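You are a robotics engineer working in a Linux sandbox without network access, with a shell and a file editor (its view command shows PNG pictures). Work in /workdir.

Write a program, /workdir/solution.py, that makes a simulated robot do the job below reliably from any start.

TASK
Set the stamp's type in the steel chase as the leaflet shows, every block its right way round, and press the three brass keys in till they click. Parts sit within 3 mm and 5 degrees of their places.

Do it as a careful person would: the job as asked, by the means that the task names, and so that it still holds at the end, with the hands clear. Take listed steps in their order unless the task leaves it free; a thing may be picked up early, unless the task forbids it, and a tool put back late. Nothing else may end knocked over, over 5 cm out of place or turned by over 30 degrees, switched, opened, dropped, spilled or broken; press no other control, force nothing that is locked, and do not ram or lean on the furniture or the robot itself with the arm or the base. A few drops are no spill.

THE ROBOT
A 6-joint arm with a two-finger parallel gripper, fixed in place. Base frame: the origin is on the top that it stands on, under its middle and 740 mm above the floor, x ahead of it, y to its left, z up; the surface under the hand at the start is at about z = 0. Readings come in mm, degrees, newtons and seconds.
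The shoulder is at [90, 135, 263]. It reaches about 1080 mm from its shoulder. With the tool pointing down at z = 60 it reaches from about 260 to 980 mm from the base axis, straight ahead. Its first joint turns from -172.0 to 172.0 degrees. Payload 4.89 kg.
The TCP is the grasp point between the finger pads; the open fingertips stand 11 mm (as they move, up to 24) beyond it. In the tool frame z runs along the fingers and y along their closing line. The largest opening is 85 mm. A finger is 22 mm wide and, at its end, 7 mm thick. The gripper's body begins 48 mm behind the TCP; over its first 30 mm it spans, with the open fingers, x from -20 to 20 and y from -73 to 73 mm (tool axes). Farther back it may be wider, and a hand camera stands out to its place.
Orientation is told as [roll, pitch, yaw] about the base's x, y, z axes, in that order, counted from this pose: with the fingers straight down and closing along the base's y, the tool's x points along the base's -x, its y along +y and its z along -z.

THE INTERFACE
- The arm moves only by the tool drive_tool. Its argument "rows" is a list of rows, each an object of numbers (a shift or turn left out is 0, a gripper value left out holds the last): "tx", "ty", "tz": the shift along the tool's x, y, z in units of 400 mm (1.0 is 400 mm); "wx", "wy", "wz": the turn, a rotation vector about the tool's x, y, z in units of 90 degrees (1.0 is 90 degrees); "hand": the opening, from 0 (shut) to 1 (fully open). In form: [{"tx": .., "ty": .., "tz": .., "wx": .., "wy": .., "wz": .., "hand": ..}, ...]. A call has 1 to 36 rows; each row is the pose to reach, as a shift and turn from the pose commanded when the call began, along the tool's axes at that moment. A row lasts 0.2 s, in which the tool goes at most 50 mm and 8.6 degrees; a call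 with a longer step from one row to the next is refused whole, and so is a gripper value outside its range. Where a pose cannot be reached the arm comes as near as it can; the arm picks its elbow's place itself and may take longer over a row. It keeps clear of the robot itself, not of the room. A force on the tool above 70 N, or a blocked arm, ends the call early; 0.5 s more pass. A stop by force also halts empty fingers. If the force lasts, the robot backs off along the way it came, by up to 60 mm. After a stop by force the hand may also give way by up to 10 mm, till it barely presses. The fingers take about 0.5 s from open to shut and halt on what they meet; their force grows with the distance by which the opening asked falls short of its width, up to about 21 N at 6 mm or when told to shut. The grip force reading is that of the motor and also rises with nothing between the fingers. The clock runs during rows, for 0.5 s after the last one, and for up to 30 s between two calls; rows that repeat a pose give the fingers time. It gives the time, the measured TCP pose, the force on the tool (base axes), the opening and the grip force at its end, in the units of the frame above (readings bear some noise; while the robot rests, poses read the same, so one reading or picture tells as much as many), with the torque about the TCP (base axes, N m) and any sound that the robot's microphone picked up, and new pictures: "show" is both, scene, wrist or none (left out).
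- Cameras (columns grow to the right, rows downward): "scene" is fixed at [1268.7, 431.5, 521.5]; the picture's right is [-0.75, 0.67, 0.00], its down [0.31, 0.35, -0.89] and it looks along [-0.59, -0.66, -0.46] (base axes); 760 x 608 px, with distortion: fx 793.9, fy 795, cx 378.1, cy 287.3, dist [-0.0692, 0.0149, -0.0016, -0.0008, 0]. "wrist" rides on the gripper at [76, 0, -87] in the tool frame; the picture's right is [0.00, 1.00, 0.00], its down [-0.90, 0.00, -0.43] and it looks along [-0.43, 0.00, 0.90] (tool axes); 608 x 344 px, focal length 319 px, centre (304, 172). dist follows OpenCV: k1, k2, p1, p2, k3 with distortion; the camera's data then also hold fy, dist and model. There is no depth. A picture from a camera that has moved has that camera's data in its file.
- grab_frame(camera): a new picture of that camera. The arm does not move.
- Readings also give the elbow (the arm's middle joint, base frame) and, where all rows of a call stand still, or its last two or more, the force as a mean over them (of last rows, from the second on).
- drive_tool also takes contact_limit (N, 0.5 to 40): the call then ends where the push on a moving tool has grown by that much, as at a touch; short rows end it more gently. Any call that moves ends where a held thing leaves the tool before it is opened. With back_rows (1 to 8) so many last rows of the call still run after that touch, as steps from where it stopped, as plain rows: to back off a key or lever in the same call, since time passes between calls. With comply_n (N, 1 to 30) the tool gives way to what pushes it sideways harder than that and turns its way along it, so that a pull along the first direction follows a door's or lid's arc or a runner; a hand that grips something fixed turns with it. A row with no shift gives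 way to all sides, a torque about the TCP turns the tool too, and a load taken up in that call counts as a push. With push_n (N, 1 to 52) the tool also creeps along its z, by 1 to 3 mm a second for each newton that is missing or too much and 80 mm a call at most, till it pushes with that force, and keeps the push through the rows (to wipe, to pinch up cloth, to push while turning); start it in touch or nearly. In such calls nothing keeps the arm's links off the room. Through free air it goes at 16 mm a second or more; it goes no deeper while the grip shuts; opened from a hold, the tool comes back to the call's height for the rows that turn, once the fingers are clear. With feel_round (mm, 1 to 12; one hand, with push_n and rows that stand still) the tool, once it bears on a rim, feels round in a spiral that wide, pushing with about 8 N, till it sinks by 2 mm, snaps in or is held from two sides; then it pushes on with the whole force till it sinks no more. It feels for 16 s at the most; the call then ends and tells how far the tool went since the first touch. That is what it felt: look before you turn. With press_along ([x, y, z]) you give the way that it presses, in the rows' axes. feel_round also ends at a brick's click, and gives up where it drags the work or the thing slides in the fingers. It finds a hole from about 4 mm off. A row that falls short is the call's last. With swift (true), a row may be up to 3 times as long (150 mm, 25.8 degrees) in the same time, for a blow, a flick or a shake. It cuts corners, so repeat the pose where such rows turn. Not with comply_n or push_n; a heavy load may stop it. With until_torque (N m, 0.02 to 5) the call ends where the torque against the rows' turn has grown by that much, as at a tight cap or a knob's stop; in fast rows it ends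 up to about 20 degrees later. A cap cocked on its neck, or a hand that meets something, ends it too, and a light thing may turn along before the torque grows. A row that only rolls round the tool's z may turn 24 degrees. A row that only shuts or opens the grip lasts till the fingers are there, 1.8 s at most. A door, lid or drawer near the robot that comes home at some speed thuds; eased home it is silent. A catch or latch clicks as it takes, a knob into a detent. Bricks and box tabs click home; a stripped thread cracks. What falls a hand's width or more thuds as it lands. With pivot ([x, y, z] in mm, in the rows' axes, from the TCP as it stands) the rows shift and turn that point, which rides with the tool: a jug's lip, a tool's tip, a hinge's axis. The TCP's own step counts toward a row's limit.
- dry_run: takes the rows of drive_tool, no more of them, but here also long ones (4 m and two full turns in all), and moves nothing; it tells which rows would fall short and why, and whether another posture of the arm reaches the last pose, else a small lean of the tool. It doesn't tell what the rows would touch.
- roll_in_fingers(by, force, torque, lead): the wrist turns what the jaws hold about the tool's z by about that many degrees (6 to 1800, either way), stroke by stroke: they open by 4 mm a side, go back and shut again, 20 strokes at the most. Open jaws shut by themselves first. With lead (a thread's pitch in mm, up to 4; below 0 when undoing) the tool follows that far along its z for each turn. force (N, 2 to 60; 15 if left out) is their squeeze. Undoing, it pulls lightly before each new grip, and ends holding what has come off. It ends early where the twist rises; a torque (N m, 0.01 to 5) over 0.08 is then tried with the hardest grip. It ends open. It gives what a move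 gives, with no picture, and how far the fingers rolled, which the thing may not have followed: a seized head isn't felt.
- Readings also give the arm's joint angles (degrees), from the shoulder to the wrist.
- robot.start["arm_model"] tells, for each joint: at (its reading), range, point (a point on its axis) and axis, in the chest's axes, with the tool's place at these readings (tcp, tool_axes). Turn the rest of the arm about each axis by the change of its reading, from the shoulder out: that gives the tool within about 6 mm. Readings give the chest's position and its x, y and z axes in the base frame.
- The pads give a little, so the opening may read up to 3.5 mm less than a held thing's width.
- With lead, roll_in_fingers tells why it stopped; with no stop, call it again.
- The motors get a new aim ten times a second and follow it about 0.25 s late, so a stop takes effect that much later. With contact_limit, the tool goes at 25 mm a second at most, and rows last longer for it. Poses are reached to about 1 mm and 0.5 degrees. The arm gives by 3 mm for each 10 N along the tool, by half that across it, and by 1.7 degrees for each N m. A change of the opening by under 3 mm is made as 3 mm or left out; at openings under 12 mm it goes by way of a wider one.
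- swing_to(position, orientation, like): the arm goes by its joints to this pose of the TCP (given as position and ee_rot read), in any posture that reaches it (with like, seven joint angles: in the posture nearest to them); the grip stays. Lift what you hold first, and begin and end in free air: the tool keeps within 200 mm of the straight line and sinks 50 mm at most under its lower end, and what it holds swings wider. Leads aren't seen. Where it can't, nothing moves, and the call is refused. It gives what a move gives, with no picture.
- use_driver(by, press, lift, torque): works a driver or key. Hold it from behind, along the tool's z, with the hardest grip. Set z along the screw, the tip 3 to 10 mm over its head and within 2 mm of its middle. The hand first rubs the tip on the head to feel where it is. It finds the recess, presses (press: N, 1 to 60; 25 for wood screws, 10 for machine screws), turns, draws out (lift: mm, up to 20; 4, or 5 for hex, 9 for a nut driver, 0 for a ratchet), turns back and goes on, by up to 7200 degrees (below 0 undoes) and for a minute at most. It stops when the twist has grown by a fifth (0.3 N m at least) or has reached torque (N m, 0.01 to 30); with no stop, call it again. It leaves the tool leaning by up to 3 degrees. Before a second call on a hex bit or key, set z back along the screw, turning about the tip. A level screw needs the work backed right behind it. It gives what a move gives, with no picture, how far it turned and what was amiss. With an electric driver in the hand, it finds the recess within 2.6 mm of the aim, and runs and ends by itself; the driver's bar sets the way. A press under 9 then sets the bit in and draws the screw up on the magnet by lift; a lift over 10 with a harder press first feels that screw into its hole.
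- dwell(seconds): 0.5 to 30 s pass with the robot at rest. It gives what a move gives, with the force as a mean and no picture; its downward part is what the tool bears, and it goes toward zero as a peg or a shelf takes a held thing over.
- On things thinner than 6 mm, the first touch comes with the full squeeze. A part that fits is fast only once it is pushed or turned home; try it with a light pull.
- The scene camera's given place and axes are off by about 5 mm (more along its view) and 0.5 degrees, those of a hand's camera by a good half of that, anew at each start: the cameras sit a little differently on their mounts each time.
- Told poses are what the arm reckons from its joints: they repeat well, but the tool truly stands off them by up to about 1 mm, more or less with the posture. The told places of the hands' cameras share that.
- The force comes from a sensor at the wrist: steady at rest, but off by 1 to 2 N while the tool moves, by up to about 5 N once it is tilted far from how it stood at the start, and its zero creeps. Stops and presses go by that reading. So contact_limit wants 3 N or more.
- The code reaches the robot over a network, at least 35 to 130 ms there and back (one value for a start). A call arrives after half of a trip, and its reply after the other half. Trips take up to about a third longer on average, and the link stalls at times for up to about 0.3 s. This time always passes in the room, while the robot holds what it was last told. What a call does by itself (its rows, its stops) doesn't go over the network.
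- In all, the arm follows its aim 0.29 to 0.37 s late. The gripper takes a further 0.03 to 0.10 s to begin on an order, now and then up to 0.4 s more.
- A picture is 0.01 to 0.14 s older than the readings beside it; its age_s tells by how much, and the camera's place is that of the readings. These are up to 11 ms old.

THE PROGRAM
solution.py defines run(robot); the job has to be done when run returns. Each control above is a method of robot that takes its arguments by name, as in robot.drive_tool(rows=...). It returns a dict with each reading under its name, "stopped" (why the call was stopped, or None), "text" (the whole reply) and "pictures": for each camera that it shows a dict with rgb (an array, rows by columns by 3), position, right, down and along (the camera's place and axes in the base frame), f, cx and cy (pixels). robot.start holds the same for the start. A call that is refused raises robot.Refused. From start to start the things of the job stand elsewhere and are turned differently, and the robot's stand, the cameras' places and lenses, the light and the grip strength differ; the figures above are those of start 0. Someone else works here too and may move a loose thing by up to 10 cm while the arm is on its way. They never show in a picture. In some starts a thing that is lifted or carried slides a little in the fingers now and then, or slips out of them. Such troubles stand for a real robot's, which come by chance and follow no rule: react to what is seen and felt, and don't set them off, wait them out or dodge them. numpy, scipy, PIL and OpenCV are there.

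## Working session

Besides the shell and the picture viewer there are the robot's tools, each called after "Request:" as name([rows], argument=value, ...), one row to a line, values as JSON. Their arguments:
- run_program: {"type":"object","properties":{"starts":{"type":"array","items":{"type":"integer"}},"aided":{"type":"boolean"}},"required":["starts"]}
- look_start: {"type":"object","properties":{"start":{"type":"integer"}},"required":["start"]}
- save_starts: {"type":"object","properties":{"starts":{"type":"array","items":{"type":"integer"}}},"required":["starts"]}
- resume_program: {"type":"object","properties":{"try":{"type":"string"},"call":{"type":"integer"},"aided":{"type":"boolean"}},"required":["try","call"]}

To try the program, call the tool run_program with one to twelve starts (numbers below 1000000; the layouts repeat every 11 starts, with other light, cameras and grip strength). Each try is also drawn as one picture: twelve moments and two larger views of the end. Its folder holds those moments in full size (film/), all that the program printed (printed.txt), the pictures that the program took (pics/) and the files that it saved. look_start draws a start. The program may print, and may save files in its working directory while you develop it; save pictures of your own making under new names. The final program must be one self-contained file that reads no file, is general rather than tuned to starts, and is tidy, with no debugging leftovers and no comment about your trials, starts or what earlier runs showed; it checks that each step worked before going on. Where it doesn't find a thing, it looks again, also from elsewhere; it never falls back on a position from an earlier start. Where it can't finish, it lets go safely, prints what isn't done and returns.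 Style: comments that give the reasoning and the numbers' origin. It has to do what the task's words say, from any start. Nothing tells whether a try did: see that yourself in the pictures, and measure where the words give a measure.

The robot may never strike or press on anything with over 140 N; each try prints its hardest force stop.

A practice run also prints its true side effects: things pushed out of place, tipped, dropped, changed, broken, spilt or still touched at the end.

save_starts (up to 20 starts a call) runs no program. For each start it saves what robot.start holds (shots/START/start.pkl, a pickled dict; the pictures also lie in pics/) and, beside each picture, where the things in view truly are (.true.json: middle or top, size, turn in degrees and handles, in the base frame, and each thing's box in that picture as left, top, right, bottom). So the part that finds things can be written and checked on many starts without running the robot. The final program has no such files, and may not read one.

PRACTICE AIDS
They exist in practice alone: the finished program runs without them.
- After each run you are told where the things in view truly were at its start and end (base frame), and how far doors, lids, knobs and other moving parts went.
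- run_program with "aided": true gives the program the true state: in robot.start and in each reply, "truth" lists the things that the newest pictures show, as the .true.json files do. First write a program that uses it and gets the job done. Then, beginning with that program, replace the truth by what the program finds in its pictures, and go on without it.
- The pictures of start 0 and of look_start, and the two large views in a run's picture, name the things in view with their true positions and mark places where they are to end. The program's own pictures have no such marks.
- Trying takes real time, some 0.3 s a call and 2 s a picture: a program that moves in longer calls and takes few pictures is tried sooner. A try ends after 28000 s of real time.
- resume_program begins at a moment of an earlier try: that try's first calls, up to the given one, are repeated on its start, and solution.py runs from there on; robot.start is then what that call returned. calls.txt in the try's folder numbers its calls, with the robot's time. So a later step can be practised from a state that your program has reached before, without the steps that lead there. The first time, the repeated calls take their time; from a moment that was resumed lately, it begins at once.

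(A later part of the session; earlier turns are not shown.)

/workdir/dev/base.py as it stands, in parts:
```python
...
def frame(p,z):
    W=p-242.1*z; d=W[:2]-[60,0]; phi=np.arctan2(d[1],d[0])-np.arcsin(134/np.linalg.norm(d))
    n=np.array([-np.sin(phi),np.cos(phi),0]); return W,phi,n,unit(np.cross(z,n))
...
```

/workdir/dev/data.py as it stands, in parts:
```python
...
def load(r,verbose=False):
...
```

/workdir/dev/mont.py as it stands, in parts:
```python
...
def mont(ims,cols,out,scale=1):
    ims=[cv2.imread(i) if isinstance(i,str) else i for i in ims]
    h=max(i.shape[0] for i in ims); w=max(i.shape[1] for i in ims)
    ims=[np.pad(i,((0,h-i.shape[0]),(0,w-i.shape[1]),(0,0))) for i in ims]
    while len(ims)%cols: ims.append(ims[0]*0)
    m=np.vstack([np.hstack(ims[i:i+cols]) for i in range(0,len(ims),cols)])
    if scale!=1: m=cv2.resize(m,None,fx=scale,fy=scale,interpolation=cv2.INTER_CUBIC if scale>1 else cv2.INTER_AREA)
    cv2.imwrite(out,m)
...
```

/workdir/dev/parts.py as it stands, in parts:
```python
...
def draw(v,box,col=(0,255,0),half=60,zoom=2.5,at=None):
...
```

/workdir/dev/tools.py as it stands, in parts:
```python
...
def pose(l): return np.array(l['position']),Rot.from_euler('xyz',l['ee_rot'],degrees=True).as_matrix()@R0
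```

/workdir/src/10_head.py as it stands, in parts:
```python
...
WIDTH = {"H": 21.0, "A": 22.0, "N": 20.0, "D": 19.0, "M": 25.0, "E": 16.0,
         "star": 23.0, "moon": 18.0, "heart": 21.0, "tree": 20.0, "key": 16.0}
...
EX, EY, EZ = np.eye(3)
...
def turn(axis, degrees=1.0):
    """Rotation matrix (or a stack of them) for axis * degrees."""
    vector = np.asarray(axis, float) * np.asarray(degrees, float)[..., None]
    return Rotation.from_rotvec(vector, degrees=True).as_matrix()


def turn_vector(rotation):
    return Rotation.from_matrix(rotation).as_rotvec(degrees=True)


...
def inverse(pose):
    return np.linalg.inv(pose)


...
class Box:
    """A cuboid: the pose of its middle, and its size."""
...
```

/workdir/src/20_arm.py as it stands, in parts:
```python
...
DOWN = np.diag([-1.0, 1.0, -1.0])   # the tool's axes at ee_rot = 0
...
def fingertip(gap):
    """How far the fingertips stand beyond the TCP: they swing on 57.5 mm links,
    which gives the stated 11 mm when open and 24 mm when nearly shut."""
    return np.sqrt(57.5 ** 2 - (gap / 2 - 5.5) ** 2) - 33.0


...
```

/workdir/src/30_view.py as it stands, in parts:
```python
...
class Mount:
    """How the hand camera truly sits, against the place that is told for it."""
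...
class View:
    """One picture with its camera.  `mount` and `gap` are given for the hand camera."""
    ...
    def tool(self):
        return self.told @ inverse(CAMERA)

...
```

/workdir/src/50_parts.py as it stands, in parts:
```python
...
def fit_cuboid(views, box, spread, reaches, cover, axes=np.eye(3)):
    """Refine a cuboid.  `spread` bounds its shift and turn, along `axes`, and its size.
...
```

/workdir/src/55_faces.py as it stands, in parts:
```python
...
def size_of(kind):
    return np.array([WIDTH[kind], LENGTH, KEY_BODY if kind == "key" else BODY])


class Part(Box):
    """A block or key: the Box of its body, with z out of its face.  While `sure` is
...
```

```bash
cd /workdir && cat src/90_job.py; cat dev/build.sh dev/lib.py dev/data.py dev/parts.py dev/plantest.py dev/mont.py; ls -la runs/012_start0 runs/012_start3 runs/009_start3 runs/007_start0
```

```text
# ---------------------------------------------------------------- handling
TOUCH = 4.0             # N; contact_limit wants 3 or more
TRIES = 10              # handlings of parts for one place, before giving up
KEY_PLAY = 0.7          # a key has 1.5 mm of play in its row, and a chamfer to find the rest


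class Setter:
    """Takes, turns and sets the parts."""

    def __init__(self, robot):
        self.arm, self.world = Arm(robot), World()
        self.scout = Scout(self.arm, self.world)
        self.move, self.held = None, None       # while a part is in the fingers: its Move, its pose in the tool
        self.fast = set()                       # rows whose key has clicked

    @property
    def load(self):
        return Part(self.move.part.kind, self.held, True).hull()

    def holds(self):
        """The pads give by up to 3.5 mm; a part that sits askew reads too wide."""
        return -4.5 < self.arm.gap - self.move.width < 2.5

    def feel(self, goal, step=3.0):
        """Toward the goal till something is touched; says whether it was."""
        touched = self.arm.line(goal, step=step, contact_limit=TOUCH) is not None
        if self.move and self.arm.gap < self.move.width - 4.5:
            raise Trouble("the part slipped out")
        return touched

    def steady(self, goal):
        """Settle at the goal to 0.3 mm sideways, which the slot's 0.5 mm of play asks for."""
        for _ in range(4):
            self.arm.settle(goal)
            if np.linalg.norm((self.arm.pose - goal)[:2, 3]) < 0.3:
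                return

    def take(self, move):
        """Look at the part once more from just before it, then close on it and lift it."""
        arm, world, scout, part = self.arm, self.world, self.scout, move.part
        before = move.tool @ frame((0, 0, -STAND_OFF))
        above = world.raised(before, move.opening)
        low = above[2, 3] > before[2, 3] + 2
        scout.travel(above if low else before, move.opening, show=None if low else "wrist")
        if low and arm.line(before, step=8, rest=2, contact_limit=TOUCH + 2, show="wrist"):
            raise Trouble("something is in the hand's way")
        view, cover = scout.view(), world.cover([part])
        found, support = refit(part, [view], cover, (3, 3, 0.3), (0, 0, 4), (5, 3, 2, 1.5))
        world.parts.remove(part)
        self.last_seen = part.middle
        print("take", part.kind, "%.2f" % support, np.round(found.middle - part.middle, 1), "lean %d" % angle_between(move.tool[:3, 2], -EZ), move.opening)
        if support < 0.45 or np.linalg.norm(found.middle - part.middle) > 4:
            raise Trouble(f"the {part.kind} is no longer where it was")
        held = inverse(move.tool) @ part.pose
        tool = found.pose @ inverse(held)
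        arm.settle(tool @ frame((0, 0, -22)))
        if arm.line(tool, step=4, rest=2, contact_limit=TOUCH + 2):
            arm.line(before, step=10)
            raise Trouble("the fingers met something")
        held = inverse(arm.pose) @ found.pose
        arm.grip(0)
        self.move, self.held = move, frame(held[:3, 3] * (1, 0, 1), (inverse(move.tool) @ part.pose)[:3, :3])
        if not self.holds():
            self.let_go()
            raise Trouble(f"the {part.kind} is not square in the fingers")
        scout.rise(self.load)

    def carry_to(self, tool, show=None):
        self.scout.travel(self.world.raised(tool, self.move.width, self.load), 0, self.load, show)
        if not self.holds():
            raise Trouble("the part slipped out")

    def let_go(self, opening=None):
        """Open, and draw the fingers back along themselves."""
        arm = self.arm
        self.last_seen = (arm.pose @ self.held)[:3, 3]
        arm.aim = arm.pose
        arm.grip(opening or self.move.opening)
        self.move = self.held = None
        arm.line(arm.aim @ frame((0, 0, -22)), step=8)

    def put_down(self, tool):
        """Onto the table till it touches, wherever the part has slid to in the fingers."""
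        self.carry_to(tool)
        self.feel(frame((0, 0, -4)) @ tool)
        self.let_go()

    def stage(self, part, place=None):
        """Move a part to a free spot, turning it face up on the way; says whether there is a way to."""
        move = staging_move(self.world, part, place)
        if move:
            goal = move.goal @ inverse(part.pose) @ move.tool
            self.take(move)
            self.put_down(goal)
            if not self.scout.inspect(self.last_seen):
                raise Trouble("the part is not where it was put")
        return move is not None

    def aim_at_seat(self, place):
        """With the part held over the chase, one picture gives both; so the errors of
        the arm's own reckoning drop out.  Gives the tool pose that seats the part."""
        world, view = self.world, self.scout.view()
        part = Part(self.move.part.kind, view.tool @ self.held, True)
        found, support = refit(part, [view], [], (2.5, 0.5, 2.5), (0.5, 4, 0.7), (5, 3, 2, 1.5, 1.5), view.tool[:3, :3])
        slide = inverse(part.pose) @ found.pose
        chase, _, borne = fit_chase([view], world.chase, (4, 2.5, 1.5, 1.5), world.cover()[1:] + [found.hull()])
        print("  held %.2f" % support, np.round(slide[:3, 3], 1), np.round(turn_vector(slide[:3, :3]), 1), "chase %.2f" % borne, np.round((inverse(world.chase) @ chase)[:3, 3], 1))
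        if borne < 0.5:
            self.chase_lost = True
            raise Trouble("the chase is no longer where it was")
        world.move_chase(chase)
        # Beyond this, the fingers would stand ahead of the part or down on the chase.
        if (support < 0.45 or not shows_face(view, found, []) or slide[0, 3] < -1.2
                or np.linalg.norm(slide[:3, 3]) > 3 or np.linalg.norm(turn_vector(slide[:3, :3])) > 4):
            raise Trouble("the part has slid in the fingers")
        self.held = inverse(view.tool) @ found.pose
        return world.seat(place) @ inverse(self.held)

    def set_part(self, move, place):
        """Lower the part into its slot short of its place, and slide it up to its neighbour.
        A key has no room for that: it feels for the row's end above the slot, then goes down."""
        arm, world, kind = self.arm, self.world, move.part.kind
        self.take(move)
        along, depth = world.chase[:3, 0], CHASE[2] - SLOT_FLOOR
        self.carry_to(frame(-6 * along) @ world.seat(place) @ inverse(self.held), "wrist")
        seated = self.aim_at_seat(place)

        def at(back, up):
            return frame(up * EZ - back * along) @ seated

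        def off():
            return (arm.pose - seated)[:3, 3] @ world.chase[:3, :3]

        self.steady(at(6, BODY + RELIEF + 3))
        if kind == "key":
            if self.feel(at(6, depth + 2.5), 4):
                raise Trouble("something lies on the slot")
            self.feel(at(-3, depth + 2.5), 1)
            print("  row end", np.round(off(), 1))
            self.steady(at(np.clip(-off()[0], -1, 1) + KEY_PLAY, depth + 2.5))
            self.feel(frame((0, 0, -depth - 6)) @ arm.aim, 2)
        else:
            self.feel(at(6, -4))
        print("  down", np.round(off(), 1))
        if off()[2] > 4:
            raise Trouble(f"the {kind} does not go down into its slot")
        if kind != "key":
            arm.settle(frame((0, 0, 0.8)) @ arm.pose)
            self.feel(frame(11 * along) @ arm.aim, 1.2)
            print("  slid", np.round(off(), 1))
        self.let_go(LENGTH + 6)
        arm.shift((0, 0, 18), rest=2, show="wrist")
        if not self.is_set(kind, place, self.scout.view()):
            raise Trouble(f"the {kind} does not sit in its place")

    def is_set(self, kind, place, view):
        """Whether the picture shows that part in that place; if so, it is noted there."""
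        world = self.world
        part = Part(kind, world.seat(place), True)
        cover = world.cover([world.placed.get(place)])
        found, support = refit(part, [view], cover, (1.5, 0.5, 0.5), (0, 0, 1), (3, 2, 1.5))
        print("  set", kind, "%.2f" % support, np.round((inverse(part.pose) @ found.pose)[:3, 3], 1), shows_face(view, found, []))
        if support > 0.3 and np.linalg.norm(found.middle - part.middle) < 2.5 and shows_face(view, found, []):
            world.placed[place] = part
        return place in world.placed

    def recover(self):
        """After a trouble: put down what is held, and find again what is out of sight."""
        world, scout = self.world, self.scout
        if self.move and self.arm.gap < self.move.width - 4.5:
            self.last_seen = (self.arm.pose @ self.held)[:3, 3]
            self.move = self.held = None
        if self.move:
            scout.rise(self.load)
            tool = self.arm.pose
            part = Part(self.move.part.kind, tool @ self.held, True)
            drop = part.hull().corners()[:, 2].min()
            spot = free_spots(world, part)[0]
            swing = frame(axes=turn(EZ, bearing_of(spot) - bearing_of(part.middle)))
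            self.put_down(frame(spot) @ swing @ frame(-np.array([*part.middle[:2], drop])) @ tool)
        if self.chase_lost:
            scout.map_all([world.chase[:3, 3]])
            self.chase_lost = False
        if scout.missing() and self.last_seen is not None:
            scout.inspect(self.last_seen)
        scout.search(self.last_seen)

    def next_step(self, kind, place):
        """One handling toward getting a part of that kind into that place."""
        world = self.world
        for part in world.parts:
            if world.chase_box.covers(part.middle) and self.stage(part):
                return
        own = [part for part in world.parts if part.kind == kind]
        unread = [part for part in world.parts if not part.sure and part.kind not in (kind, "key") and kind != "key"]
        own.sort(key=lambda part: (not part.sure, np.linalg.norm(part.middle - world.chase[:3, 3])))
        for part in own:
            move = setting_move(world, part, place)
            if move:
                return self.set_part(move, place)
        if not own + unread:
            raise Trouble(f"no {kind} is in sight")
        for part in own + unread:
            if self.stage(part, place):
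                return
        # Hemmed in: clear away the nearest other part, to it or to its place.
        spots = [part.middle for part in own + unread] + [world.seat(place)[:3, 3]]
        others = {part: np.linalg.norm(spots - part.middle, axis=1).min() for part in world.parts if part not in own + unread}
        for part in sorted(others, key=others.get):
            if others[part] < 70 and self.stage(part):
                return
        raise Trouble(f"the {kind} can't be grasped")

    def fill(self, kind, place):
        troubled = False
        for _ in range(TRIES):
            try:
                if troubled:
                    self.recover()
                troubled = False
                self.next_step(kind, place)
            except Trouble as trouble:
                print(f"row {place[0] + 1}, {kind}: {trouble}")
                troubled = True
            if place in self.world.placed:
                return
        raise Trouble(f"the {kind} could not be set")

    def clicked(self, since):
        """Whether the last sound of a fit since that call was its taking, not its coming loose."""
        words = [word for sound in self.arm.sounds[since:] for word in re.findall("snap|click|pop", sound)]
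        return bool(words) and words[-1] != "pop"

    def press(self, row):
        """Press a key with the shut fingertips, 5 N harder each time, till it clicks.  The hand
        gives way sideways meanwhile, since some 6 N across the key would lever it loose again."""
        arm, world = self.arm, self.world
        key = world.seat((row, 4)) @ frame((-KEY_PLAY, 0, KEY_BODY / 2 + KEY_RIBS))
        # With the fingers' width across the slot, their 14 mm stay within the key's 16.
        tools = key @ frame(fingertip(0) * EZ, turn(EZ, (90, -90, 0, 180)) @ DOWN)
        room = room_at(world, world.placed[row, 4], frame((0, 0, 3)) @ tools, 0, 0, 25)
        tool = tools[np.argmin(np.abs(joints_for(tools)[:, 5] - joints_for(arm.pose)[5]) + (0, 0, 400, 400) + 1e4 * (room <= 0))]
        since = len(arm.sounds)
        self.scout.travel(world.raised(tool, 0), 0)
        self.steady(frame((0, 0, 7)) @ tool)
        self.feel(frame((0, 0, -3)) @ tool, 2)
        for force in range(7, 53, 5):
            if self.clicked(since):
                break
            arm.drive([arm.aim] * 6, push_n=force, comply_n=1)
            print("  press", force, np.round(arm.force, 1), arm.sounds[-1])
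        arm.aim = arm.pose
        arm.shift((0, 0, 30), step=5)
        return self.clicked(since)

    def work(self, scene):
        scout = self.scout
        self.last_seen, self.chase_lost = None, False
        scout.follow_hints(scout.map_all(chase_hints(scene)))
        scout.search()
        for row, kinds in enumerate(ROWS):
            for index, kind in enumerate(kinds):
                self.fill(kind, (row, index))
        for row in range(len(ROWS)):
            since = len(self.arm.sounds)
            self.fill("key", (row, 4))
            if self.clicked(since) or any(self.press(row) for _ in range(3)):
                self.fast.add(row)
        scout.look_at(self.world.chase[:3, 3], EZ, 220)


def run(robot):
    setter = Setter(robot)
    try:
        setter.work(View(robot.start["pictures"]["scene"]))
    except Trouble as trouble:
        print("Stopped:", trouble)
    print("placed", len(setter.world.placed), "fast", setter.fast)
#!/bin/bash
# build.sh [extra dev file]: concatenates src into solution.py
cd /workdir; cat src/*.py $1 > solution.py; python3 -m py_compile solution.py && wc -l solution.py
import glob,pickle,sys,json,time
sys.path.insert(0,'/workdir/dev')
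from mont import mont
for _f in sorted(glob.glob('/workdir/src/*.py')): exec(compile(open(_f).read(),_f,'exec'))
def start(i): return pickle.load(open(f'/workdir/shots/{i}/start.pkl','rb'))
def bgr(v): return np.ascontiguousarray(v.rgb[...,::-1])
def gray3(a,lo=0,hi=1): return np.repeat((ramp(a,lo,hi)*255).astype(np.uint8)[...,None],3,2)
exec(open('/workdir/dev/lib.py').read())
import os
RUNS=['006_start7','006_start12']+['007_start%d'%i for i in (0,3,4,9,17,21,2,29)]
def load(r,verbose=False):
    L=pickle.load(open(f'/workdir/runs/{r}/log.pkl','rb')); m=Mount()
    V=[View(l['pictures']['wrist'],m,l['finger_gap']) for l in L]
    for v,l in zip(V,L): v.tag=l['tag']; v.truth=l['truth']
    f=f'/workdir/runs/{r}/cal.pkl'
    if os.path.exists(f) and not verbose: p,m.error=pickle.load(open(f,'rb')); return V,p
    hint=chase_hints(View(start(int(r.split('start')[1]))['pictures']['scene']))[0]
    p=spot_chase(V[0],hint); p,_,s=fit_chase(V[:1],p,(5,3,2,1.5))
    C=[v for v in V if v.tag=='chase']
    p[2,3]=0
    p,m.error,s=fit_chase(C+V[:1],p,(12,9,6,4,3,2,1.5,1.5),calibrate=True)
    if verbose:
        print(r,p[:3,3].round(2),round(yaw_of(p),2),round(s,2),m.error[:3,3].round(2),turn_vector(m.error[:3,:3]).round(2))
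        print('    ',[(fit_chase([v],p,(3,2,1.5))[0][:3,3]-p[:3,3]).round(2).tolist() for v in C+V[:1]])
    pickle.dump((p,m.error),open(f,'wb'))
    return V,p
exec(open('/workdir/dev/data.py').read())
def groups(V):
    G={}
    for v in V:
        if isinstance(v.tag,tuple): G.setdefault((v.tag[0],tuple(v.tag[1])),[]).append(v)
    out=[]
    for (n,c),vs in G.items():
        ts=[[t for t in v.truth if t['name']==n and np.linalg.norm(np.subtract(t['centre'],c))<3] for v in vs]
        if ts[-1] or ts[0] and ts[1]: out.append((n.replace('letter ','').replace(' block','').replace('brass ',''),(ts[-1] or ts[0])[0],vs))
    return out
def draw(v,box,col=(0,255,0),half=60,zoom=2.5,at=None):
    c=np.round(v.project(box.middle if at is None else at))-half
    im=cv2.warpAffine(bgr(v),np.array([[zoom,0,-c[0]*zoom],[0,zoom,-c[1]*zoom]]),(int(2*half*zoom),)*2,flags=cv2.INTER_CUBIC)
    if col:
      vis=facing(box.pose,box.size,v.eye).max(-1)>0
      for e in CUBE_EDGES[vis]:
        p=(v.project(carry(box.pose,e*box.size))-c)*zoom
        cv2.line(im,*[tuple(map(int,q*16)) for q in p],col,1,cv2.LINE_AA,4)
    return im
exec(open('/workdir/dev/lib.py').read())
np.set_printoptions(suppress=True,precision=0,linewidth=200)
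def world(d):
    w=World(); w.chase=d[0]; w.leaflet=Box(d[1],d[2]); w.boards=[Box(p,BOARD) for p in d[3]]; w.room=d[4]; w.sheet=Sheet(w.chase,660,480,3.0)
    w.parts=[Part(*p) for p in d[5]]; return w
if __name__=='__main__':
  for r,d in pickle.load(open('/workdir/dev/worlds.pkl','rb')).items():
    if sys.argv[1:] and r not in sys.argv[1:]: continue
    w=world(d); print(r)
    for p in list(w.parts):
        place=next(((i,row.index(p.kind)) for i,row in enumerate(ROWS) if p.kind in row),(0,4))
        old=p.pose.copy(); t0=time.time(); txt=''
        for k in range(4):
            m=setting_move(w,p,place)
            if m: txt+=' SET%d'%m.opening; break
            m=staging_move(w,p,place)
            if not m: txt+=' NONE'; break
            g=m.goal@inverse(p.pose)@m.tool
            sg=lambda T:angle_between(T[:3,2],-EZ)*np.sign(T[2,0])
            txt+=' [%d/%d lean %d>%d up%d %s]'%(m.width,m.opening,sg(m.tool),sg(g),m.goal[2,2].round(),carry(inverse(w.chase),m.goal[:3,3])[:2])
            p.pose=m.goal; p.sure=True
        p.pose=old
        if txt!=' SET34': print('  ',p.kind,p.middle,txt,'%.1fs'%(time.time()-t0))
import sys,cv2,numpy as np
def mont(ims,cols,out,scale=1):
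    ims=[cv2.imread(i) if isinstance(i,str) else i for i in ims]
    h=max(i.shape[0] for i in ims); w=max(i.shape[1] for i in ims)
    ims=[np.pad(i,((0,h-i.shape[0]),(0,w-i.shape[1]),(0,0))) for i in ims]
    while len(ims)%cols: ims.append(ims[0]*0)
    m=np.vstack([np.hstack(ims[i:i+cols]) for i in range(0,len(ims),cols)])
    if scale!=1: m=cv2.resize(m,None,fx=scale,fy=scale,interpolation=cv2.INTER_CUBIC if scale>1 else cv2.INTER_AREA)
    cv2.imwrite(out,m)
if __name__=='__main__':
    mont(sys.argv[3:],int(sys.argv[1]),'/workdir/v/a.png',float(sys.argv[2]))
runs/007_start0:
total 36008
drwxr-xr-x  2 agent agent     4096 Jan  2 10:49 .
drwxr-xr-x 21 agent agent     4096 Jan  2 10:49 ..
-rw-r--r--  1 agent agent      440 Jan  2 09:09 cal.pkl
-rw-r--r--  1 agent agent     1292 Jan  1  1970 calls.txt
-rw-r--r--  1 agent agent  1454760 Jan  1  1970 film.png
-rw-r--r--  1 agent agent 35351786 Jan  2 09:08 log.pkl
-rw-r--r--  1 agent agent     5043 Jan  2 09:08 printed.txt
-rw-r--r--  1 agent agent    36691 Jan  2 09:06 solution.py

runs/009_start3:
total 27944
drwxr-xr-x  2 agent agent     4096 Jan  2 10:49 .
drwxr-xr-x 21 agent agent     4096 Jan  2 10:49 ..
-rw-r--r--  1 agent agent     1728 Jan  1  1970 calls.txt
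-rw-r--r--  1 agent agent  1279828 Jan  1  1970 film.png
-rw-r--r--  1 agent agent 27270911 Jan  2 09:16 log.pkl
-rw-r--r--  1 agent agent     5170 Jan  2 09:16 printed.txt
-rw-r--r--  1 agent agent    38711 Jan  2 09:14 solution.py

runs/012_start0:
total 1476
drwxr-xr-x  2 agent agent    4096 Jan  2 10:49 .
drwxr-xr-x 21 agent agent    4096 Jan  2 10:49 ..
-rw-r--r--  1 agent agent    5406 Jan  1  1970 calls.txt
-rw-r--r--  1 agent agent 1391635 Jan  1  1970 film.png
-rw-r--r--  1 agent agent    5106 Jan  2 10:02 printed.txt
-rw-r--r--  1 agent agent   92007 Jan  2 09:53 solution.py

runs/012_start3:
total 1324
drwxr-xr-x  2 agent agent    4096 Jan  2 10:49 .
drwxr-xr-x 21 agent agent    4096 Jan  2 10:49 ..
-rw-r--r--  1 agent agent    6002 Jan  1  1970 calls.txt
-rw-r--r--  1 agent agent 1234884 Jan  1  1970 film.png
-rw-r--r--  1 agent agent    5222 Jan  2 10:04 printed.txt
-rw-r--r--  1 agent agent   92007 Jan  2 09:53 solution.py
```

```bash
cd /workdir && cat runs/012_start0/printed.txt | cut -c1-220; echo ------; cat runs/012_start3/printed.txt | cut -c1-220 | head -90; tail -5 runs/012_start0/calls.txt; nproc; free -g; df -h /workdir | tail -1
```

```text
inspect [ 846. -113.   16.] ('D', np.True_, array([ 846., -111.,   19.]), np.float64(1.0), array([0.73, 0.79, 0.75])) 3
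inspect [946. -83.  21.] ('D', np.True_, array([941., -82.,  19.]), np.float64(1.0), array([0.72, 0.7 , 0.74])) 3
inspect [1026.  -77.   16.] ('A', np.True_, array([1022.,  -77.,   19.]), np.float64(1.0), array([0.77, 0.85, 0.88])) 3
inspect [1002. -155.   21.] ('M', np.True_, array([ 996., -153.,   19.]), np.float64(1.0), array([0.76, 0.73, 0.74])) 3
inspect [ 952. -217.   21.] ('N', np.True_, array([ 950., -214.,   19.]), np.float64(1.0), array([0.76, 0.73, 0.74])) 3
inspect [ 870. -219.   21.] ('A', np.True_, array([ 868., -217.,   19.]), np.float64(1.0), array([0.66, 0.67, 0.81])) 3
inspect [ 962. -351.   12.] ('E', np.True_, array([ 963., -349.,   10.]), np.float64(1.0), array([0.77, 0.72, 0.79])) 3
inspect [ 712. -233.   12.] ('H', np.True_, array([ 712., -232.,   10.]), np.float64(1.0), array([0.73, 0.82, 0.78])) 3
inspect [ 576. -213.   16.] ('moon', np.True_, array([ 572., -212.,   19.]), np.float64(1.0), array([0.71, 0.72, 0.72])) 3
inspect [ 576. -269.   12.] ('tree', np.True_, array([ 577., -269.,   10.]), np.float64(1.0), array([0.72, 0.72, 0.73])) 3
inspect [ 542. -139.   21.] ('star', np.True_, array([ 541., -137.,   19.]), np.float64(1.0), array([0.77, 0.71, 0.63])) 3
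inspect [ 608. -125.   21.] ('key', np.True_, array([ 614., -122.,   17.]), np.float64(-0.0), array([0.78, 0.81, 0.71])) 3
inspect [508. -54.  16.] ('key', np.True_, array([518., -54.,  17.]), np.float64(-0.0), array([0.84, 0.84, 0.55])) 3
inspect [ 460. -100.   16.] ('key', np.True_, array([467., -96.,  17.]), np.float64(-0.0), array([0.81, 0.85, 0.61])) 3
inspect [ 336. -142.   12.] ('heart', np.True_, array([ 336., -141.,   10.]), np.float64(1.0), array([0.85, 0.87, 0.8 ])) 3
take H 0.86 [-0.2 -0.3  0.1] lean 0 34.0
  held 0.96 [-1.7 -0.  -0.9] [0.  3.2 0. ] chase 0.94 [ 0.4 -0.1  0.1]
row 1, H: the part has slid in the fingers
inspect [625.  86.  12.] ('H', np.True_, array([625.,  86.,  10.]), np.float64(1.0), array([0.75, 0.76, 0.8 ])) 3
take H 0.89 [0.1 0.2 0.1] lean 0 34.0
  held 0.85 [ 1.9  0.  -1.5] [-0.  -1.5  0. ] chase 0.95 [-0.7 -0.5 -0.2]
  down [-6.3 -0.1 -1.5]
  slid [ 2.   0.  -0.9]
  set H 0.69 [ 0.  -0.2 -0.2] True
take A 0.79 [0.3 0.2 0. ] lean 0 34.0
  held 0.94 [ 1.8 -0.  -0.7] [ 0.  -0.8 -0. ] chase 0.95 [ 0.4 -0.   0.1]
  down [-6.2  0.2  1.3]
  slid [1.6 0.1 3.2]
  set A 0.93 [-1.1 -0.1  0. ] True
take N 0.69 [-0.2 -0.1 -0.1] lean 0 34.0
  held 0.80 [ 0.8  0.  -1.5] [-0.   1.7  0. ] chase 0.96 [-0.3  0.1 -0.1]
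row 1, N: the part has slid in the fingers
inspect [626.  87.  12.] ('N', np.True_, array([626.,  87.,  10.]), np.float64(1.0), array([0.7 , 0.76, 0.76])) 3
take N 0.88 [-0.   0.1  0.1] lean 0 34.0
  held 0.80 [ 1.2  0.  -1.3] [-0.   0.5  0. ] chase 0.96 [ 0.4 -0.2  0.2]
row 1, N: the part has slid in the fingers
inspect [628.  87.  12.] ('N', np.True_, array([628.,  87.,  10.]), np.float64(1.0), array([0.73, 0.76, 0.75])) 3
take N 0.90 [-0.2  0.1  0.1] lean 0 34.0
  held 0.81 [ 1.   0.  -1.4] [-0.   1.4  0. ] chase 0.96 [-0.2  0.2 -0.2]
row 1, N: the part has slid in the fingers
inspect [626.  87.  12.] ('N', np.True_, array([627.,  87.,  10.]), np.float64(1.0), array([0.7 , 0.72, 0.73])) 3
take N 0.91 [-0.2  0.3  0.1] lean 0 34.0
  held 0.81 [ 0.3  0.  -0.4] [-0.   2.8 -0. ] chase 0.96 [-0.  -0.2  0. ]
row 1, N: the part has slid in the fingers
inspect [626.  86.  12.] ('N', np.True_, array([626.,  87.,  10.]), np.float64(1.0), array([0.79, 0.82, 0.78])) 3
take N 0.83 [ 0.1 -0.   0.1] lean 0 34.0
  held 0.81 [ 0.4  0.  -0.4] [-0.   2.6 -0. ] chase 0.96 [-0.3  0.1  0. ]
row 1, N: the part has slid in the fingers
inspect [626.  87.  12.] ('N', np.True_, array([626.,  86.,  10.]), np.float64(1.0), array([0.74, 0.75, 0.74])) 3
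take N 0.88 [-0.1  0.2  0.1] lean 0 34.0
  held 0.81 [ 1.2  0.  -1.3] [-0.  -1.5  0. ] chase 0.96 [0.5 0.1 0. ]
row 1, N: the part has slid in the fingers
inspect [627.  87.  12.] ('N', np.True_, array([627.,  87.,  11.]), np.float64(1.0), array([0.71, 0.77, 0.75])) 3
take N 0.88 [0.2 0.  0.1] lean 0 34.0
  held 0.81 [ 1.5  0.  -1.3] [-0.  0.  0.] chase 0.96 [-0.2 -0.1 -0. ]
row 1, N: the part has slid in the fingers
inspect [627.  87.  12.] ('N', np.True_, array([627.,  87.,  10.]), np.float64(1.0), array([0.79, 0.8 , 0.78])) 3
take N 0.85 [-0.   0.3  0. ] lean 0 34.0
  held 0.83 [ 1.8  0.  -1.2] [-0.  -1.8  0. ] chase 0.96 [0.  0.1 0.1]
row 1, N: the part has slid in the fingers
inspect [626.  87.  12.] ('N', np.True_, array([626.,  87.,  10.]), np.float64(1.0), array([0.72, 0.74, 0.74])) 3
take N 0.87 [0.1 0.1 0.1] lean 0 34.0
  held 0.92 [ 1.9  0.  -1.3] [-0.  -2.2  0. ] chase 0.96 [ 0.1  0.1 -0.2]
row 1, N: the part has slid in the fingers
inspect [626.  87.  12.] ('N', np.True_, array([626.,  87.,  10.]), np.float64(1.0), array([0.74, 0.79, 0.76])) 3
take N 0.90 [-0.1  0.1  0. ] lean 0 34.0
  held 0.83 [ 0.4 -0.  -0.5] [-0.   2.4  0. ] chase 0.96 [-0.  -0.   0.2]
row 1, N: the part has slid in the fingers
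Stopped: the N could not be set
placed 2 fast set()
------
inspect [ 467. -704.   16.] ('H', np.True_, array([ 466., -702.,   19.]), np.float64(1.0), array([0.77, 0.65, 0.8 ])) 3
inspect [ 381. -739.   12.] ('A', np.True_, array([ 386., -737.,   11.]), np.float64(-0.0), array([0.82, 0.74, 0.77])) 3
inspect [ 460. -844.   16.] ('N', np.True_, array([ 462., -843.,   12.]), np.float64(0.0), array([0.74, 0.73, 0.57])) 3
inspect [ 559. -886.   16.] ('E', np.True_, array([ 560., -882.,   20.]), np.float64(1.0), array([0.78, 0.85, 0.83])) 3
inspect [ 598. -807.   21.] ('M', np.True_, array([ 595., -803.,   19.]), np.float64(1.0), array([0.72, 0.7 , 0.81])) 3
inspect [ 668. -761.   16.] ('A', np.True_, array([ 665., -758.,   19.]), np.float64(1.0), array([0.83, 0.82, 0.88])) 3
inspect [ 596. -714.   21.] ('D', np.True_, array([ 593., -712.,   19.]), np.float64(1.0), array([0.77, 0.79, 0.79])) 3
inspect [ 551. -669.   21.] ('D', np.True_, array([ 547., -668.,   19.]), np.float64(1.0), array([0.8 , 0.75, 0.82])) 3
inspect [ 240. -631.   12.] ('moon', np.True_, array([ 242., -629.,    9.]), np.float64(-0.0), array([0.83, 0.81, 0.59])) 3
inspect [ 180. -529.   16.] ('tree', np.True_, array([ 184., -527.,   19.]), np.float64(1.0), array([0.85, 0.82, 0.72])) 3
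inspect [ 149. -504.   16.] ('heart', np.True_, array([ 151., -502.,   19.]), np.float64(1.0), array([0.84, 0.84, 0.85])) 3
inspect [ 251. -473.   21.] ('star', np.True_, array([ 250., -474.,   19.]), np.float64(1.0), array([0.78, 0.79, 0.7 ])) 3
inspect [ 282. -425.   21.] ('key', np.True_, array([ 287., -422.,   20.]), np.float64(1.0), array([0.85, 0.86, 0.68])) 3
inspect [ 346. -404.   16.] ('key', np.True_, array([ 341., -396.,   11.]), np.float64(1.0), array([0.83, 0.84, 0.56])) 3
inspect [ 264. -347.   16.] ('key', np.False_, array([ 264., -341.,   12.]), np.float64(-0.0), array([0.82, 0.81, 0.4 ])) 5
take H 0.86 [0.  0.2 0.2] lean 0 34.0
  held 0.79 [ 1.9  0.  -1.5] [-0. -2.  0.] chase 0.96 [-0.6 -0.3  0.1]
row 1, H: the part has slid in the fingers
inspect [ 504. -407.   12.] ('H', np.True_, array([ 504., -407.,   10.]), np.float64(1.0), array([0.82, 0.82, 0.82])) 3
take H 0.90 [-0.  -0.1  0. ] lean 0 34.0
  held 0.84 [ 1.8  0.  -1.9] [-0.  -1.6  0. ] chase 0.96 [ 0.1 -0.   0.1]
row 1, H: the part has slid in the fingers
inspect [ 505. -406.   12.] ('H', np.True_, array([ 505., -406.,   10.]), np.float64(1.0), array([0.75, 0.8 , 0.79])) 3
take H 0.87 [ 0.1 -0.2  0.1] lean 0 34.0
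  held 0.83 [ 2.   0.  -1.9] [-0.  -0.5  0. ] chase 0.96 [ 0.1 -0.  -0. ]
  down [-6.4 -0.  -1.9]
  slid [ 2.1 -0.2 -1.5]
  set H 0.77 [-0.1 -0.  -0.1] True
take A 0.95 [ 0.2 -0.6 -0.1] lean 45 34.0
inspect [ 505. -407.   12.] ('A', np.True_, array([ 504., -407.,   10.]), np.float64(1.0), array([0.79, 0.78, 0.88])) 3
take A 0.86 [-0.3  0.   0.1] lean 0 34.0
  held 0.83 [ 1.6 -0.  -1.1] [ 0.  -2.1 -0. ] chase 0.96 [ 0.1  0.2 -0.3]
  down [-5.9  0.2 -0.4]
  slid [ 1.8 -0.2  0.7]
  set A 0.92 [-1.  -0.1 -0.1] True
take N 0.86 [0.1 0.1 0.1] lean 4 33.0
inspect [ 504. -407.   12.] ('N', np.True_, array([ 504., -406.,   12.]), np.float64(0.0), array([0.76, 0.69, 0.65])) 3
take N 0.79 [-0.   0.2  0. ] lean 45 30.0
inspect [ 504. -407.   12.] ('N', np.True_, array([ 504., -407.,   10.]), np.float64(1.0), array([0.8 , 0.79, 0.79])) 3
take N 0.92 [-0.1 -0.   0.1] lean 0 34.0
  held 0.85 [-1.9  0.  -2.2] [-0.   1.6 -0. ] chase 0.96 [ 0.4 -0.   0.3]
row 1, N: the part has slid in the fingers
inspect [ 503. -407.   12.] ('N', np.True_, array([ 503., -406.,   10.]), np.float64(1.0), array([0.8 , 0.75, 0.78])) 3
take N 0.88 [-0.2  0.1  0.1] lean 0 34.0
row 1, N: a move ended early (stopped in row 5: the held thing left the tool; the commande)
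inspect [ 441. -570.   26.] None 3
inspect [ 480. -487.   12.] ('N', np.True_, array([ 481., -486.,   10.]), np.float64(1.0), array([0.76, 0.71, 0.76])) 3
take N 0.86 [ 0.1 -0.   0.1] lean 0 34.0
  held 0.83 [ 2.1  0.  -1.8] [-0.   0.2  0. ] chase 0.97 [-0.3  0.  -0.1]
row 1, N: the part has slid in the fingers
inspect [ 505. -407.   12.] ('N', np.True_, array([ 505., -407.,   10.]), np.float64(1.0), array([0.77, 0.79, 0.79])) 3
take N 0.87 [0.1 0.  0.1] lean 0 34.0
  held 0.83 [ 0.2  0.  -0.4] [-0.   2.8  0. ] chase 0.97 [ 0.1 -0.3  0.1]
row 1, N: the part has slid in the fingers
inspect [ 505. -407.   12.] ('N', np.True_, array([ 505., -407.,   10.]), np.float64(1.0), array([0.77, 0.8 , 0.76])) 3
take N 0.86 [-0.2  0.1  0.1] lean 0 34.0
  held 0.85 [ 0.6  0.  -0.9] [-0.   2.4  0. ] chase 0.96 [-0.3  0.1  0.1]
row 1, N: the part has slid in the fingers
inspect [ 504. -407.   12.] ('N', np.True_, array([ 504., -407.,   10.]), np.float64(1.0), array([0.79, 0.8 , 0.78])) 3
take N 0.85 [0.2 0.  0.1] lean 0 34.0
  held 0.88 [ 2.1  0.  -1.8] [-0.  -0.5  0. ] chase 0.96 [0.2 0.  0.1]
row 1, N: the part has slid in the fingers
inspect [ 504. -406.   12.] ('N', np.True_, array([ 504., -406.,   10.]), np.float64(1.0), array([0.79, 0.81, 0.79])) 3
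take N 0.89 [-0.2  0.1  0.1] lean 0 34.0
  held 0.81 [-0.4 -0.  -0.9] [-0.   2.7  0. ] chase 0.97 [ 0.1  0.1 -0.2]
row 1, N: the part has slid in the fingers
row 1, N: a move ended early (stopped in row 6: the held thing left the tool; the commande)
Stopped: the N could not be set
placed 2 fast set()
237 725.8 s drive_tool
238 728.2 s drive_tool
239 729.8 s drive_tool
240 731.4 s drive_tool
241 733.9 s drive_tool
2
               total        used        free      shared  buff/cache   available
Mem:               3           0           3           0           0           3
Swap:              0           0           0
/dev/vda        252G  1.9G   80G   3% /
```

```bash
cd /workdir && cat dev/phys.py | head -90; python3 - <<'E'
import pickle
L=pickle.load(open('runs/009_start3/log.pkl','rb'))
print([l.get('tag') for l in L[0]])
print(L[0][-1].keys())
print(L[0][-1]['text'])
E
```

```text
import pickle, time
def run(robot):
    arm=Arm(robot); w=World(); m=Mount(); log=[]
    def pic(tag):
        log.append(dict(arm.reply,tag=tag)); return View(arm.reply['pictures']['wrist'],m,arm.gap)
    def look(T,tag,gap=85,op=85):
        rows=w.route(arm.aim,T,gap); r=arm.drive(rows+[rows[-1]]*2,op,show='wrist')
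        if r: print('STOP',r,tag)
        return pic(tag)
    hint=chase_hints(View(robot.start['pictures']['scene']))[0]
    v=look(w.viewpoint(hint,EZ,420,arm.aim),'first')
    w.chase=spot_chase(v,hint); w.chase,_,s=fit_chase([v],w.chase,(5,3,2,1.5))
    w.sheet=Sheet(w.chase,600,450,3.); w.room=np.full(w.sheet.points.shape[:2],100,np.float32)
    lf=w.chase@frame((10,185,0),turn(EX,-28))@frame((0,70,150)); w.leaflet=Box(lf,(460,140,310))
    c=carry(w.chase,(0,0,19)); az0=np.degrees(np.arctan2(c[1],c[0])); C=[]
    for yaw,tilt,d in ((-130,0,200),(-45,22,200),(45,-15,220),(130,0,200)):
        R=turn(EZ,az0+yaw)@turn(EY,tilt)@DOWN
        C.append(look(frame(c-R@carry(CAMERA,(0,-15,d)),R),'chase'))
    w.chase[2,3]=0
    w.chase,m.error,s=fit_chase(C+[v],w.chase,(12,9,6,4,3,2,1.5,1.5),calibrate=True); print('chase',w.chase[:3,3],yaw_of(w.chase),s)
    x=SLOT_X[1]
    def rel(): 
        p=inverse(w.chase)@arm.pose; return np.round(p[:3,3],1), 'F',np.round(w.chase[:3,:3].T@arm.force,1)
    for name in ('H','D','star','D','key'):
        tn='brass key' if name=='key' else 'star block' if name=='star' else f'letter {name.lower()} block'
        def find(T): 
            return [t for t in T if t['name']==tn and not t.get('tilt') and np.hypot(*(np.array(t['centre'])-c)[:2])>70][0]
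        t=find(log[0]['truth']+robot.start['truth']) if name!='D' or x>20 else find([t for t in robot.start['truth'] if t['centre'][0]>570]); H=22 if name=='key' else 23
        top=21.5 if name=='key' else 20
        for it in range(2):
            B=flat_frame(*t['centre'][:2],t['foot_top_z'][0],t['yaw'])
            off=min(0,WIDTH[name]/2-12)
            opts=[frame((off,0,top-7+fingertip(24)),turn(EZ,a)@DOWN) for a in (180,0)]
            place=w.chase@frame((x-WIDTH[name]/2,0,SLOT_FLOOR))
            G=[g for g in opts if reachable(B@g) and reachable(place@g)][0]
            look(frame((0,0,50))@B@G,('pre',name),40,40)
            try: t=find(arm.reply['truth'])
            except IndexError: print('not in truth')
        arm.line(B@G,step=15,rest=2); r=arm.grip(0,show='wrist'); pic(('grip',name)); print(name,'gap',arm.gap,arm.reply['gripper_force'],arm.force)
        arm.shift((0,0,50),step=15)
        gap=2 if name!='key' else 0.7
        look(frame((0,0,25))@place@frame((-gap,0,0))@G,('held',name),24,0); print(' above',rel(),arm.gap)
        r=arm.line(frame((0,0,-2))@place@frame((-gap,0,0))@G,step=4,contact_limit=4,show='wrist'); pic(('down',name)); print(' down',r,rel(),[l for l in arm.reply['text'].split('\n') if 'sound' in l])
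        if name!='key':
            arm.shift((0,0,1.0),rest=2); print(' up',rel())
            r=arm.shift(w.chase[:3,0]*5,step=1,contact_limit=4); print(' slide',r,rel())
        arm.grip(30,show='wrist'); pic(('open',name)); print(' open',rel(),arm.gap)
        arm.shift((0,0,40),step=15,rest=2,show='wrist'); pic(('after',name))
        print('  ',[(np.round(carry(inverse(w.chase),t['centre']),1).tolist(),t['yaw'],t.get('tilt')) for t in arm.reply['truth'] if t['name']==tn])
        x-=WIDTH[name]
    arm.grip(0); print('shut',arm.gap)
    P=place@frame((-0.7,0,22+fingertip(0)),G[:3,:3])
    arm.line(frame((0,0,15))@P,rest=2)
    r=arm.line(frame((0,0,-2))@P,step=2,contact_limit=4); print('touch',r,rel())
    for i in range(14):
        r=arm.shift((0,0,-1.2),rest=3); print('press',r,rel(),{k:v for k,v in arm.reply.items() if 'sound' in k or 'hear' in k})
        if 'click' in arm.reply['text']: print(arm.reply['text']); break
        if arm.force[2]>55: break
    arm.shift((0,0,50),step=15); arm.grip(85,show='both'); pic('end')
    print('  ',[(t['name'],np.round(carry(inverse(w.chase),t['centre']),1).tolist(),t['yaw'],t.get('tilt')) for t in arm.reply['truth'] if np.hypot(*(np.array(t['centre'])-c)[:2])<70])
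    pickle.dump((log,w.chase,m.error),open('log.pkl','wb'))
['first', 'chase', 'chase', 'chase', 'chase', ('pre', 'H'), ('pre', 'H'), ('grip', 'H'), ('held', 'H'), ('down', 'H'), ('open', 'H'), ('after', 'H'), ('pre', 'D'), ('pre', 'D'), ('grip', 'D'), ('held', 'D'), ('down', 'D'), ('open', 'D'), ('after', 'D'), ('pre', 'star'), ('pre', 'star'), ('grip', 'star'), ('held', 'star'), ('down', 'star'), ('open', 'star'), ('after', 'star'), ('pre', 'D'), ('pre', 'D'), ('grip', 'D'), ('held', 'D'), ('down', 'D'), ('open', 'D'), ('after', 'D'), ('pre', 'key'), ('pre', 'key'), ('grip', 'key'), ('held', 'key'), ('down', 'key'), ('open', 'key'), ('after', 'key'), 'end']
dict_keys(['stopped', 'text', 'clock', 'position', 'ee_rot', 'ft_force', 'mean force', 'ft_torque', 'finger_gap', 'gripper_force', 'joint angles', 'elbow', "joints allow a turn about the tool's z of", 'chest position', 'chest axes', 'truth', 'pictures', 'tag'])
clock: 172.1
position: [451.7, -625.5, 88.1]
ee_rot: [0.2, 0.2, -44.7]
ft_force: [-0.3, 0.1, -1.1]
mean force: [0.04, 0.15, -0.78]
ft_torque: [-0.02, -0.05, 0.0]
finger_gap: 85.3
gripper_force: 0.0
joint angles: [-68.4, 46.2, 0.0, 79.1, 125.0, 90.0, -23.8]
elbow: [179.1, -283.0, 557.1]
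joints allow a turn about the tool's z of: [190.0, -150.0]
chest position: [0.3, -0.2, 263.0]
chest axes: [[1.0, 0.0, 0.0], [0.0, 1.0, 0.0], [0.0, 0.0, 1.0]]
```

```bash
cd /workdir && cat > /tmp/h.py <<'E'
exec(open('/workdir/dev/parts.py').read())
np.set_printoptions(suppress=True,precision=2,linewidth=200)
log,chase,err=pickle.load(open('runs/009_start3/log.pkl','rb'))
m=Mount(); m.error=err
ims=[]
for l in log:
    if isinstance(l['tag'],tuple) and l['tag'][0] in('grip','held') and l['tag'][1] in ('H','star','key'):
        v=View(l['pictures']['wrist'],m,l['finger_gap']); ims.append(bgr(v))
mont(ims,2,'v/a.png',1.3)
E
python3 /tmp/h.py
```

```text
(no output)
```

View /workdir/v/a.png

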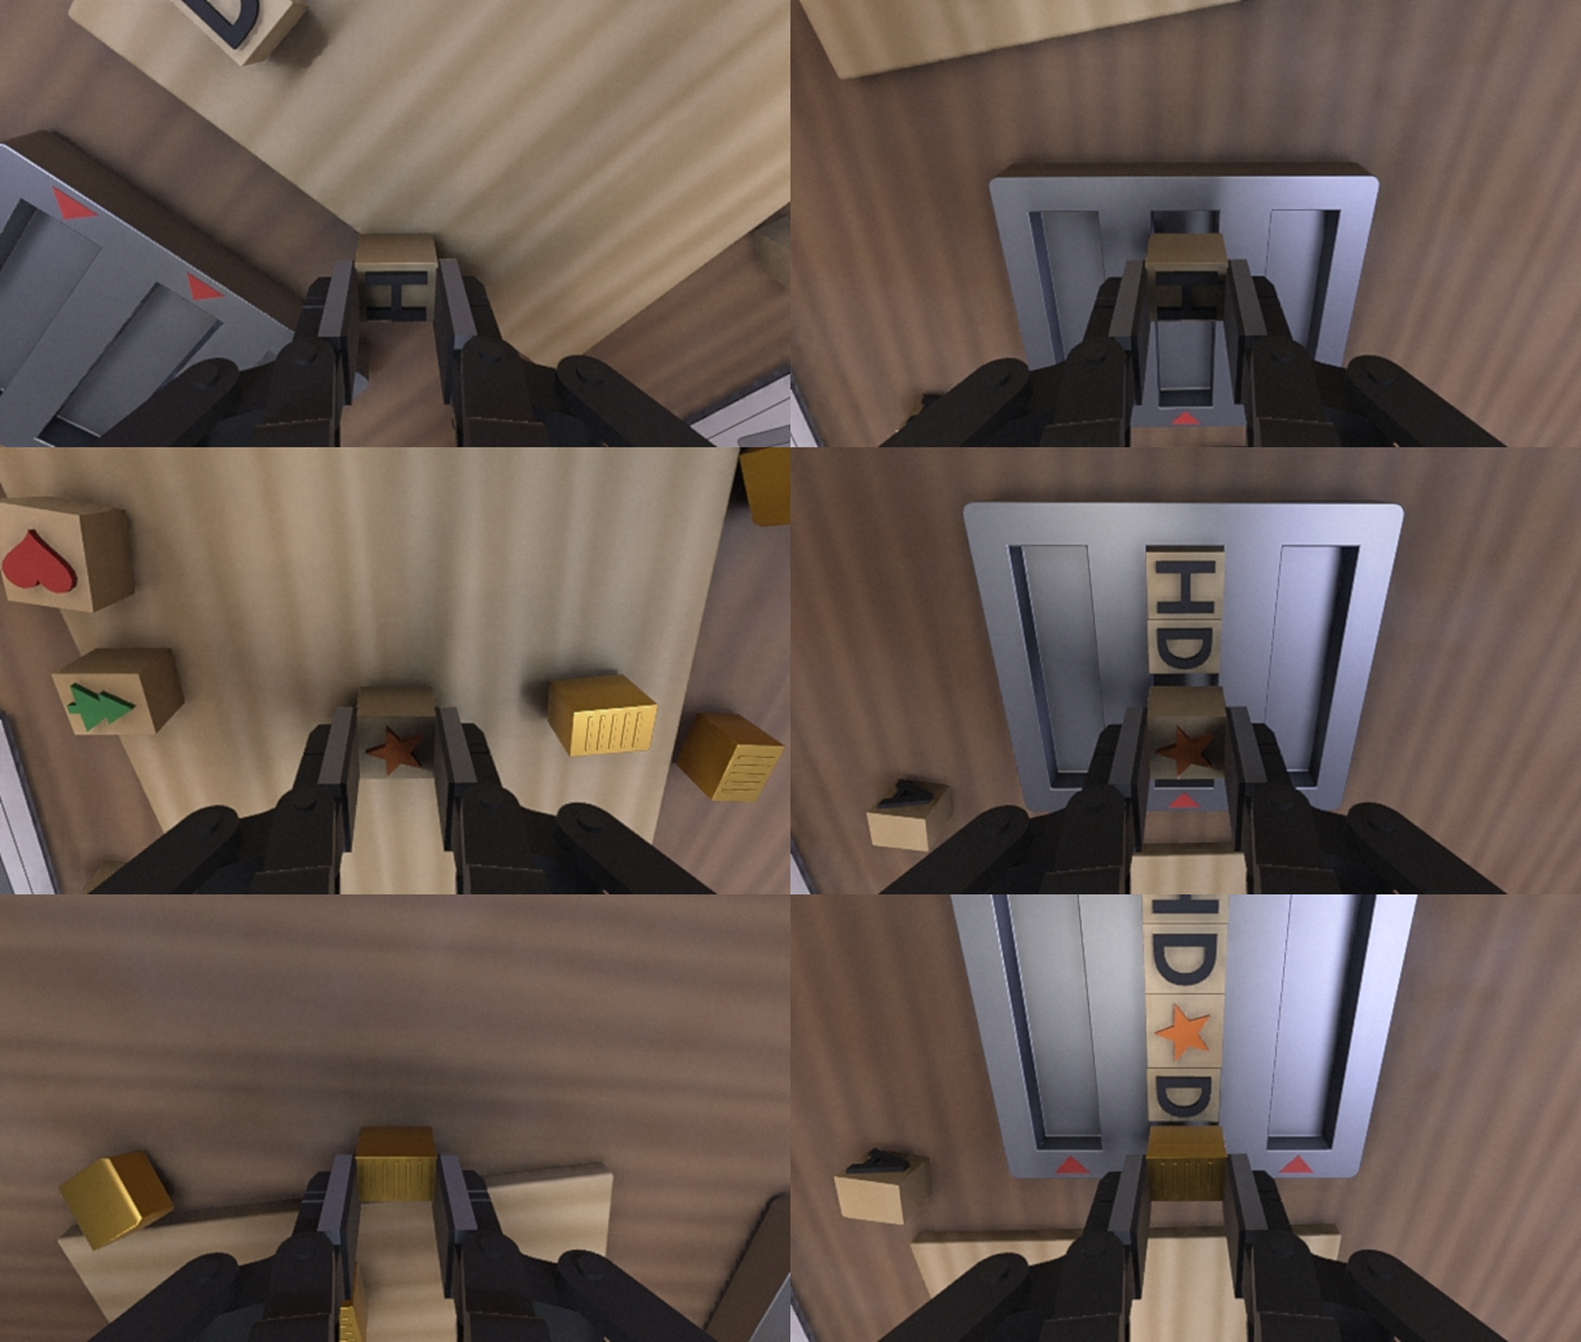

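```bash
cd /workdir && cat > /tmp/h.py <<'E'
exec(open('/workdir/dev/parts.py').read())
np.set_printoptions(suppress=True,precision=2,linewidth=200)
log,chase,err=pickle.load(open('runs/009_start3/log.pkl','rb'))
m=Mount(); m.error=err
ims=[]
print([t for t in log[7]['truth'] if 'letter h' in t['name']])
for l in log:
    if isinstance(l['tag'],tuple) and l['tag'][0] in('grip','held','down'):
        kind=l['tag'][1]
        v=View(l['pictures']['wrist'],m,l['finger_gap'])
        top=21.5 if kind=='key' else 20
        off=min(0,WIDTH[kind]/2-12)
        G=frame((off,0,top-7+fingertip(24)),turn(EZ,180)@DOWN)
        B=v.tool@inverse(G)
        part=Part(kind,B@frame((0,0,size_of(kind)[2]/2)),True)
        res=[]
        for ch in (0,2):
            b=Box(part.pose@frame((0,0,ch/2)),part.size-ch*EZ)
            f,s=fit_cuboid([v],b,[2.5,.5,2.5,.5,4,.7,1e-3,1e-3,1e-3],(5,3,2,1.5,1.5),[],v.tool[:3,:3])
            sl=inverse(b.pose)@f.pose
            res.append('%s %5.1f %.2f'%(sl[:3,3],turn_vector(sl[:3,:3])[1],s))
        print(l['tag'],round(l['finger_gap'],1),res)
        if l['tag'][0]=='held': ims+= [draw(v,b,None,zoom=3),draw(v,b,zoom=3)]
mont(ims,4,'v/a.png',1)
E
python3 /tmp/h.py
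```

```text
[{'name': 'letter h block', 'centre': [466.0, -702.0, 21.0], 'size': [21.0, 24.0, 23.0], 'yaw': -3.0, 'tilt': 0, 'foot_top_z': [9.0, 32.0]}]
('grip', 'H') 23.9 ['[-1.61  0.   -1.53]   2.4 0.97', '[ 0.18 -0.    0.49]   0.4 0.98']
('held', 'H') 23.9 ['[-2.48  0.   -3.  ]   2.6 0.97', '[-0.68  0.   -0.98]   0.5 0.98']
('down', 'H') 23.9 ['[0.28 0.   0.34]  -0.4 0.49', '[1.31 0.   1.58]  -1.5 0.44']
('grip', 'D') 23.9 ['[ 0.   -0.    0.96]  -2.2 0.78', '[-2.2  -0.   -1.58]   0.3 0.96']
('held', 'D') 23.9 ['[3.95 0.   5.12]  -7.5 0.91', '[-2.62  0.   -2.52]  -0.8 0.95']
('down', 'D') 23.9 ['[-1.1  -0.   -0.14]   6.2 0.52', '[-2.03 -0.   -1.26]   7.7 0.75']
('grip', 'star') 23.9 ['[-1.32  0.   -1.11]   1.5 0.71', '[ 0.63 -0.    1.12]  -0.5 0.71']
('held', 'star') 23.9 ['[3.23 0.   4.47]  -5.0 0.85', '[-3.78  0.   -2.84]  -0.8 0.90']
('down', 'star') 23.9 ['[ 3.85 -0.01  4.74]  -3.9 0.78', '[-1.25  0.   -0.59]   2.5 0.76']
('grip', 'D') 23.9 ['[-2.09 -0.   -0.48]   1.9 0.97', '[-0.26 -0.    1.57]  -0.2 0.97']
('held', 'D') 23.9 ['[3.62 0.   5.73]  -5.4 0.87', '[-0.3  -0.    1.42]  -0.9 0.98']
('down', 'D') 23.9 ['[2.41 0.   3.82]  -2.5 0.64', '[-1.2  -0.   -0.31]   1.6 0.68']
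('grip', 'key') 23.9 ['[-1.92 -0.   -1.67]   1.8 0.96', '[-0.32 -0.    0.09]  -0.3 0.97']
('held', 'key') 23.9 ['[ 0.45 -0.    0.77]  -3.8 0.99', '[-0.74  0.   -0.56]  -2.4 0.99']
('down', 'key') 23.9 ['[-0.26  0.    0.25]  -0.0 0.55', '[-0.14 -0.    0.39]  -0.1 0.57']
```

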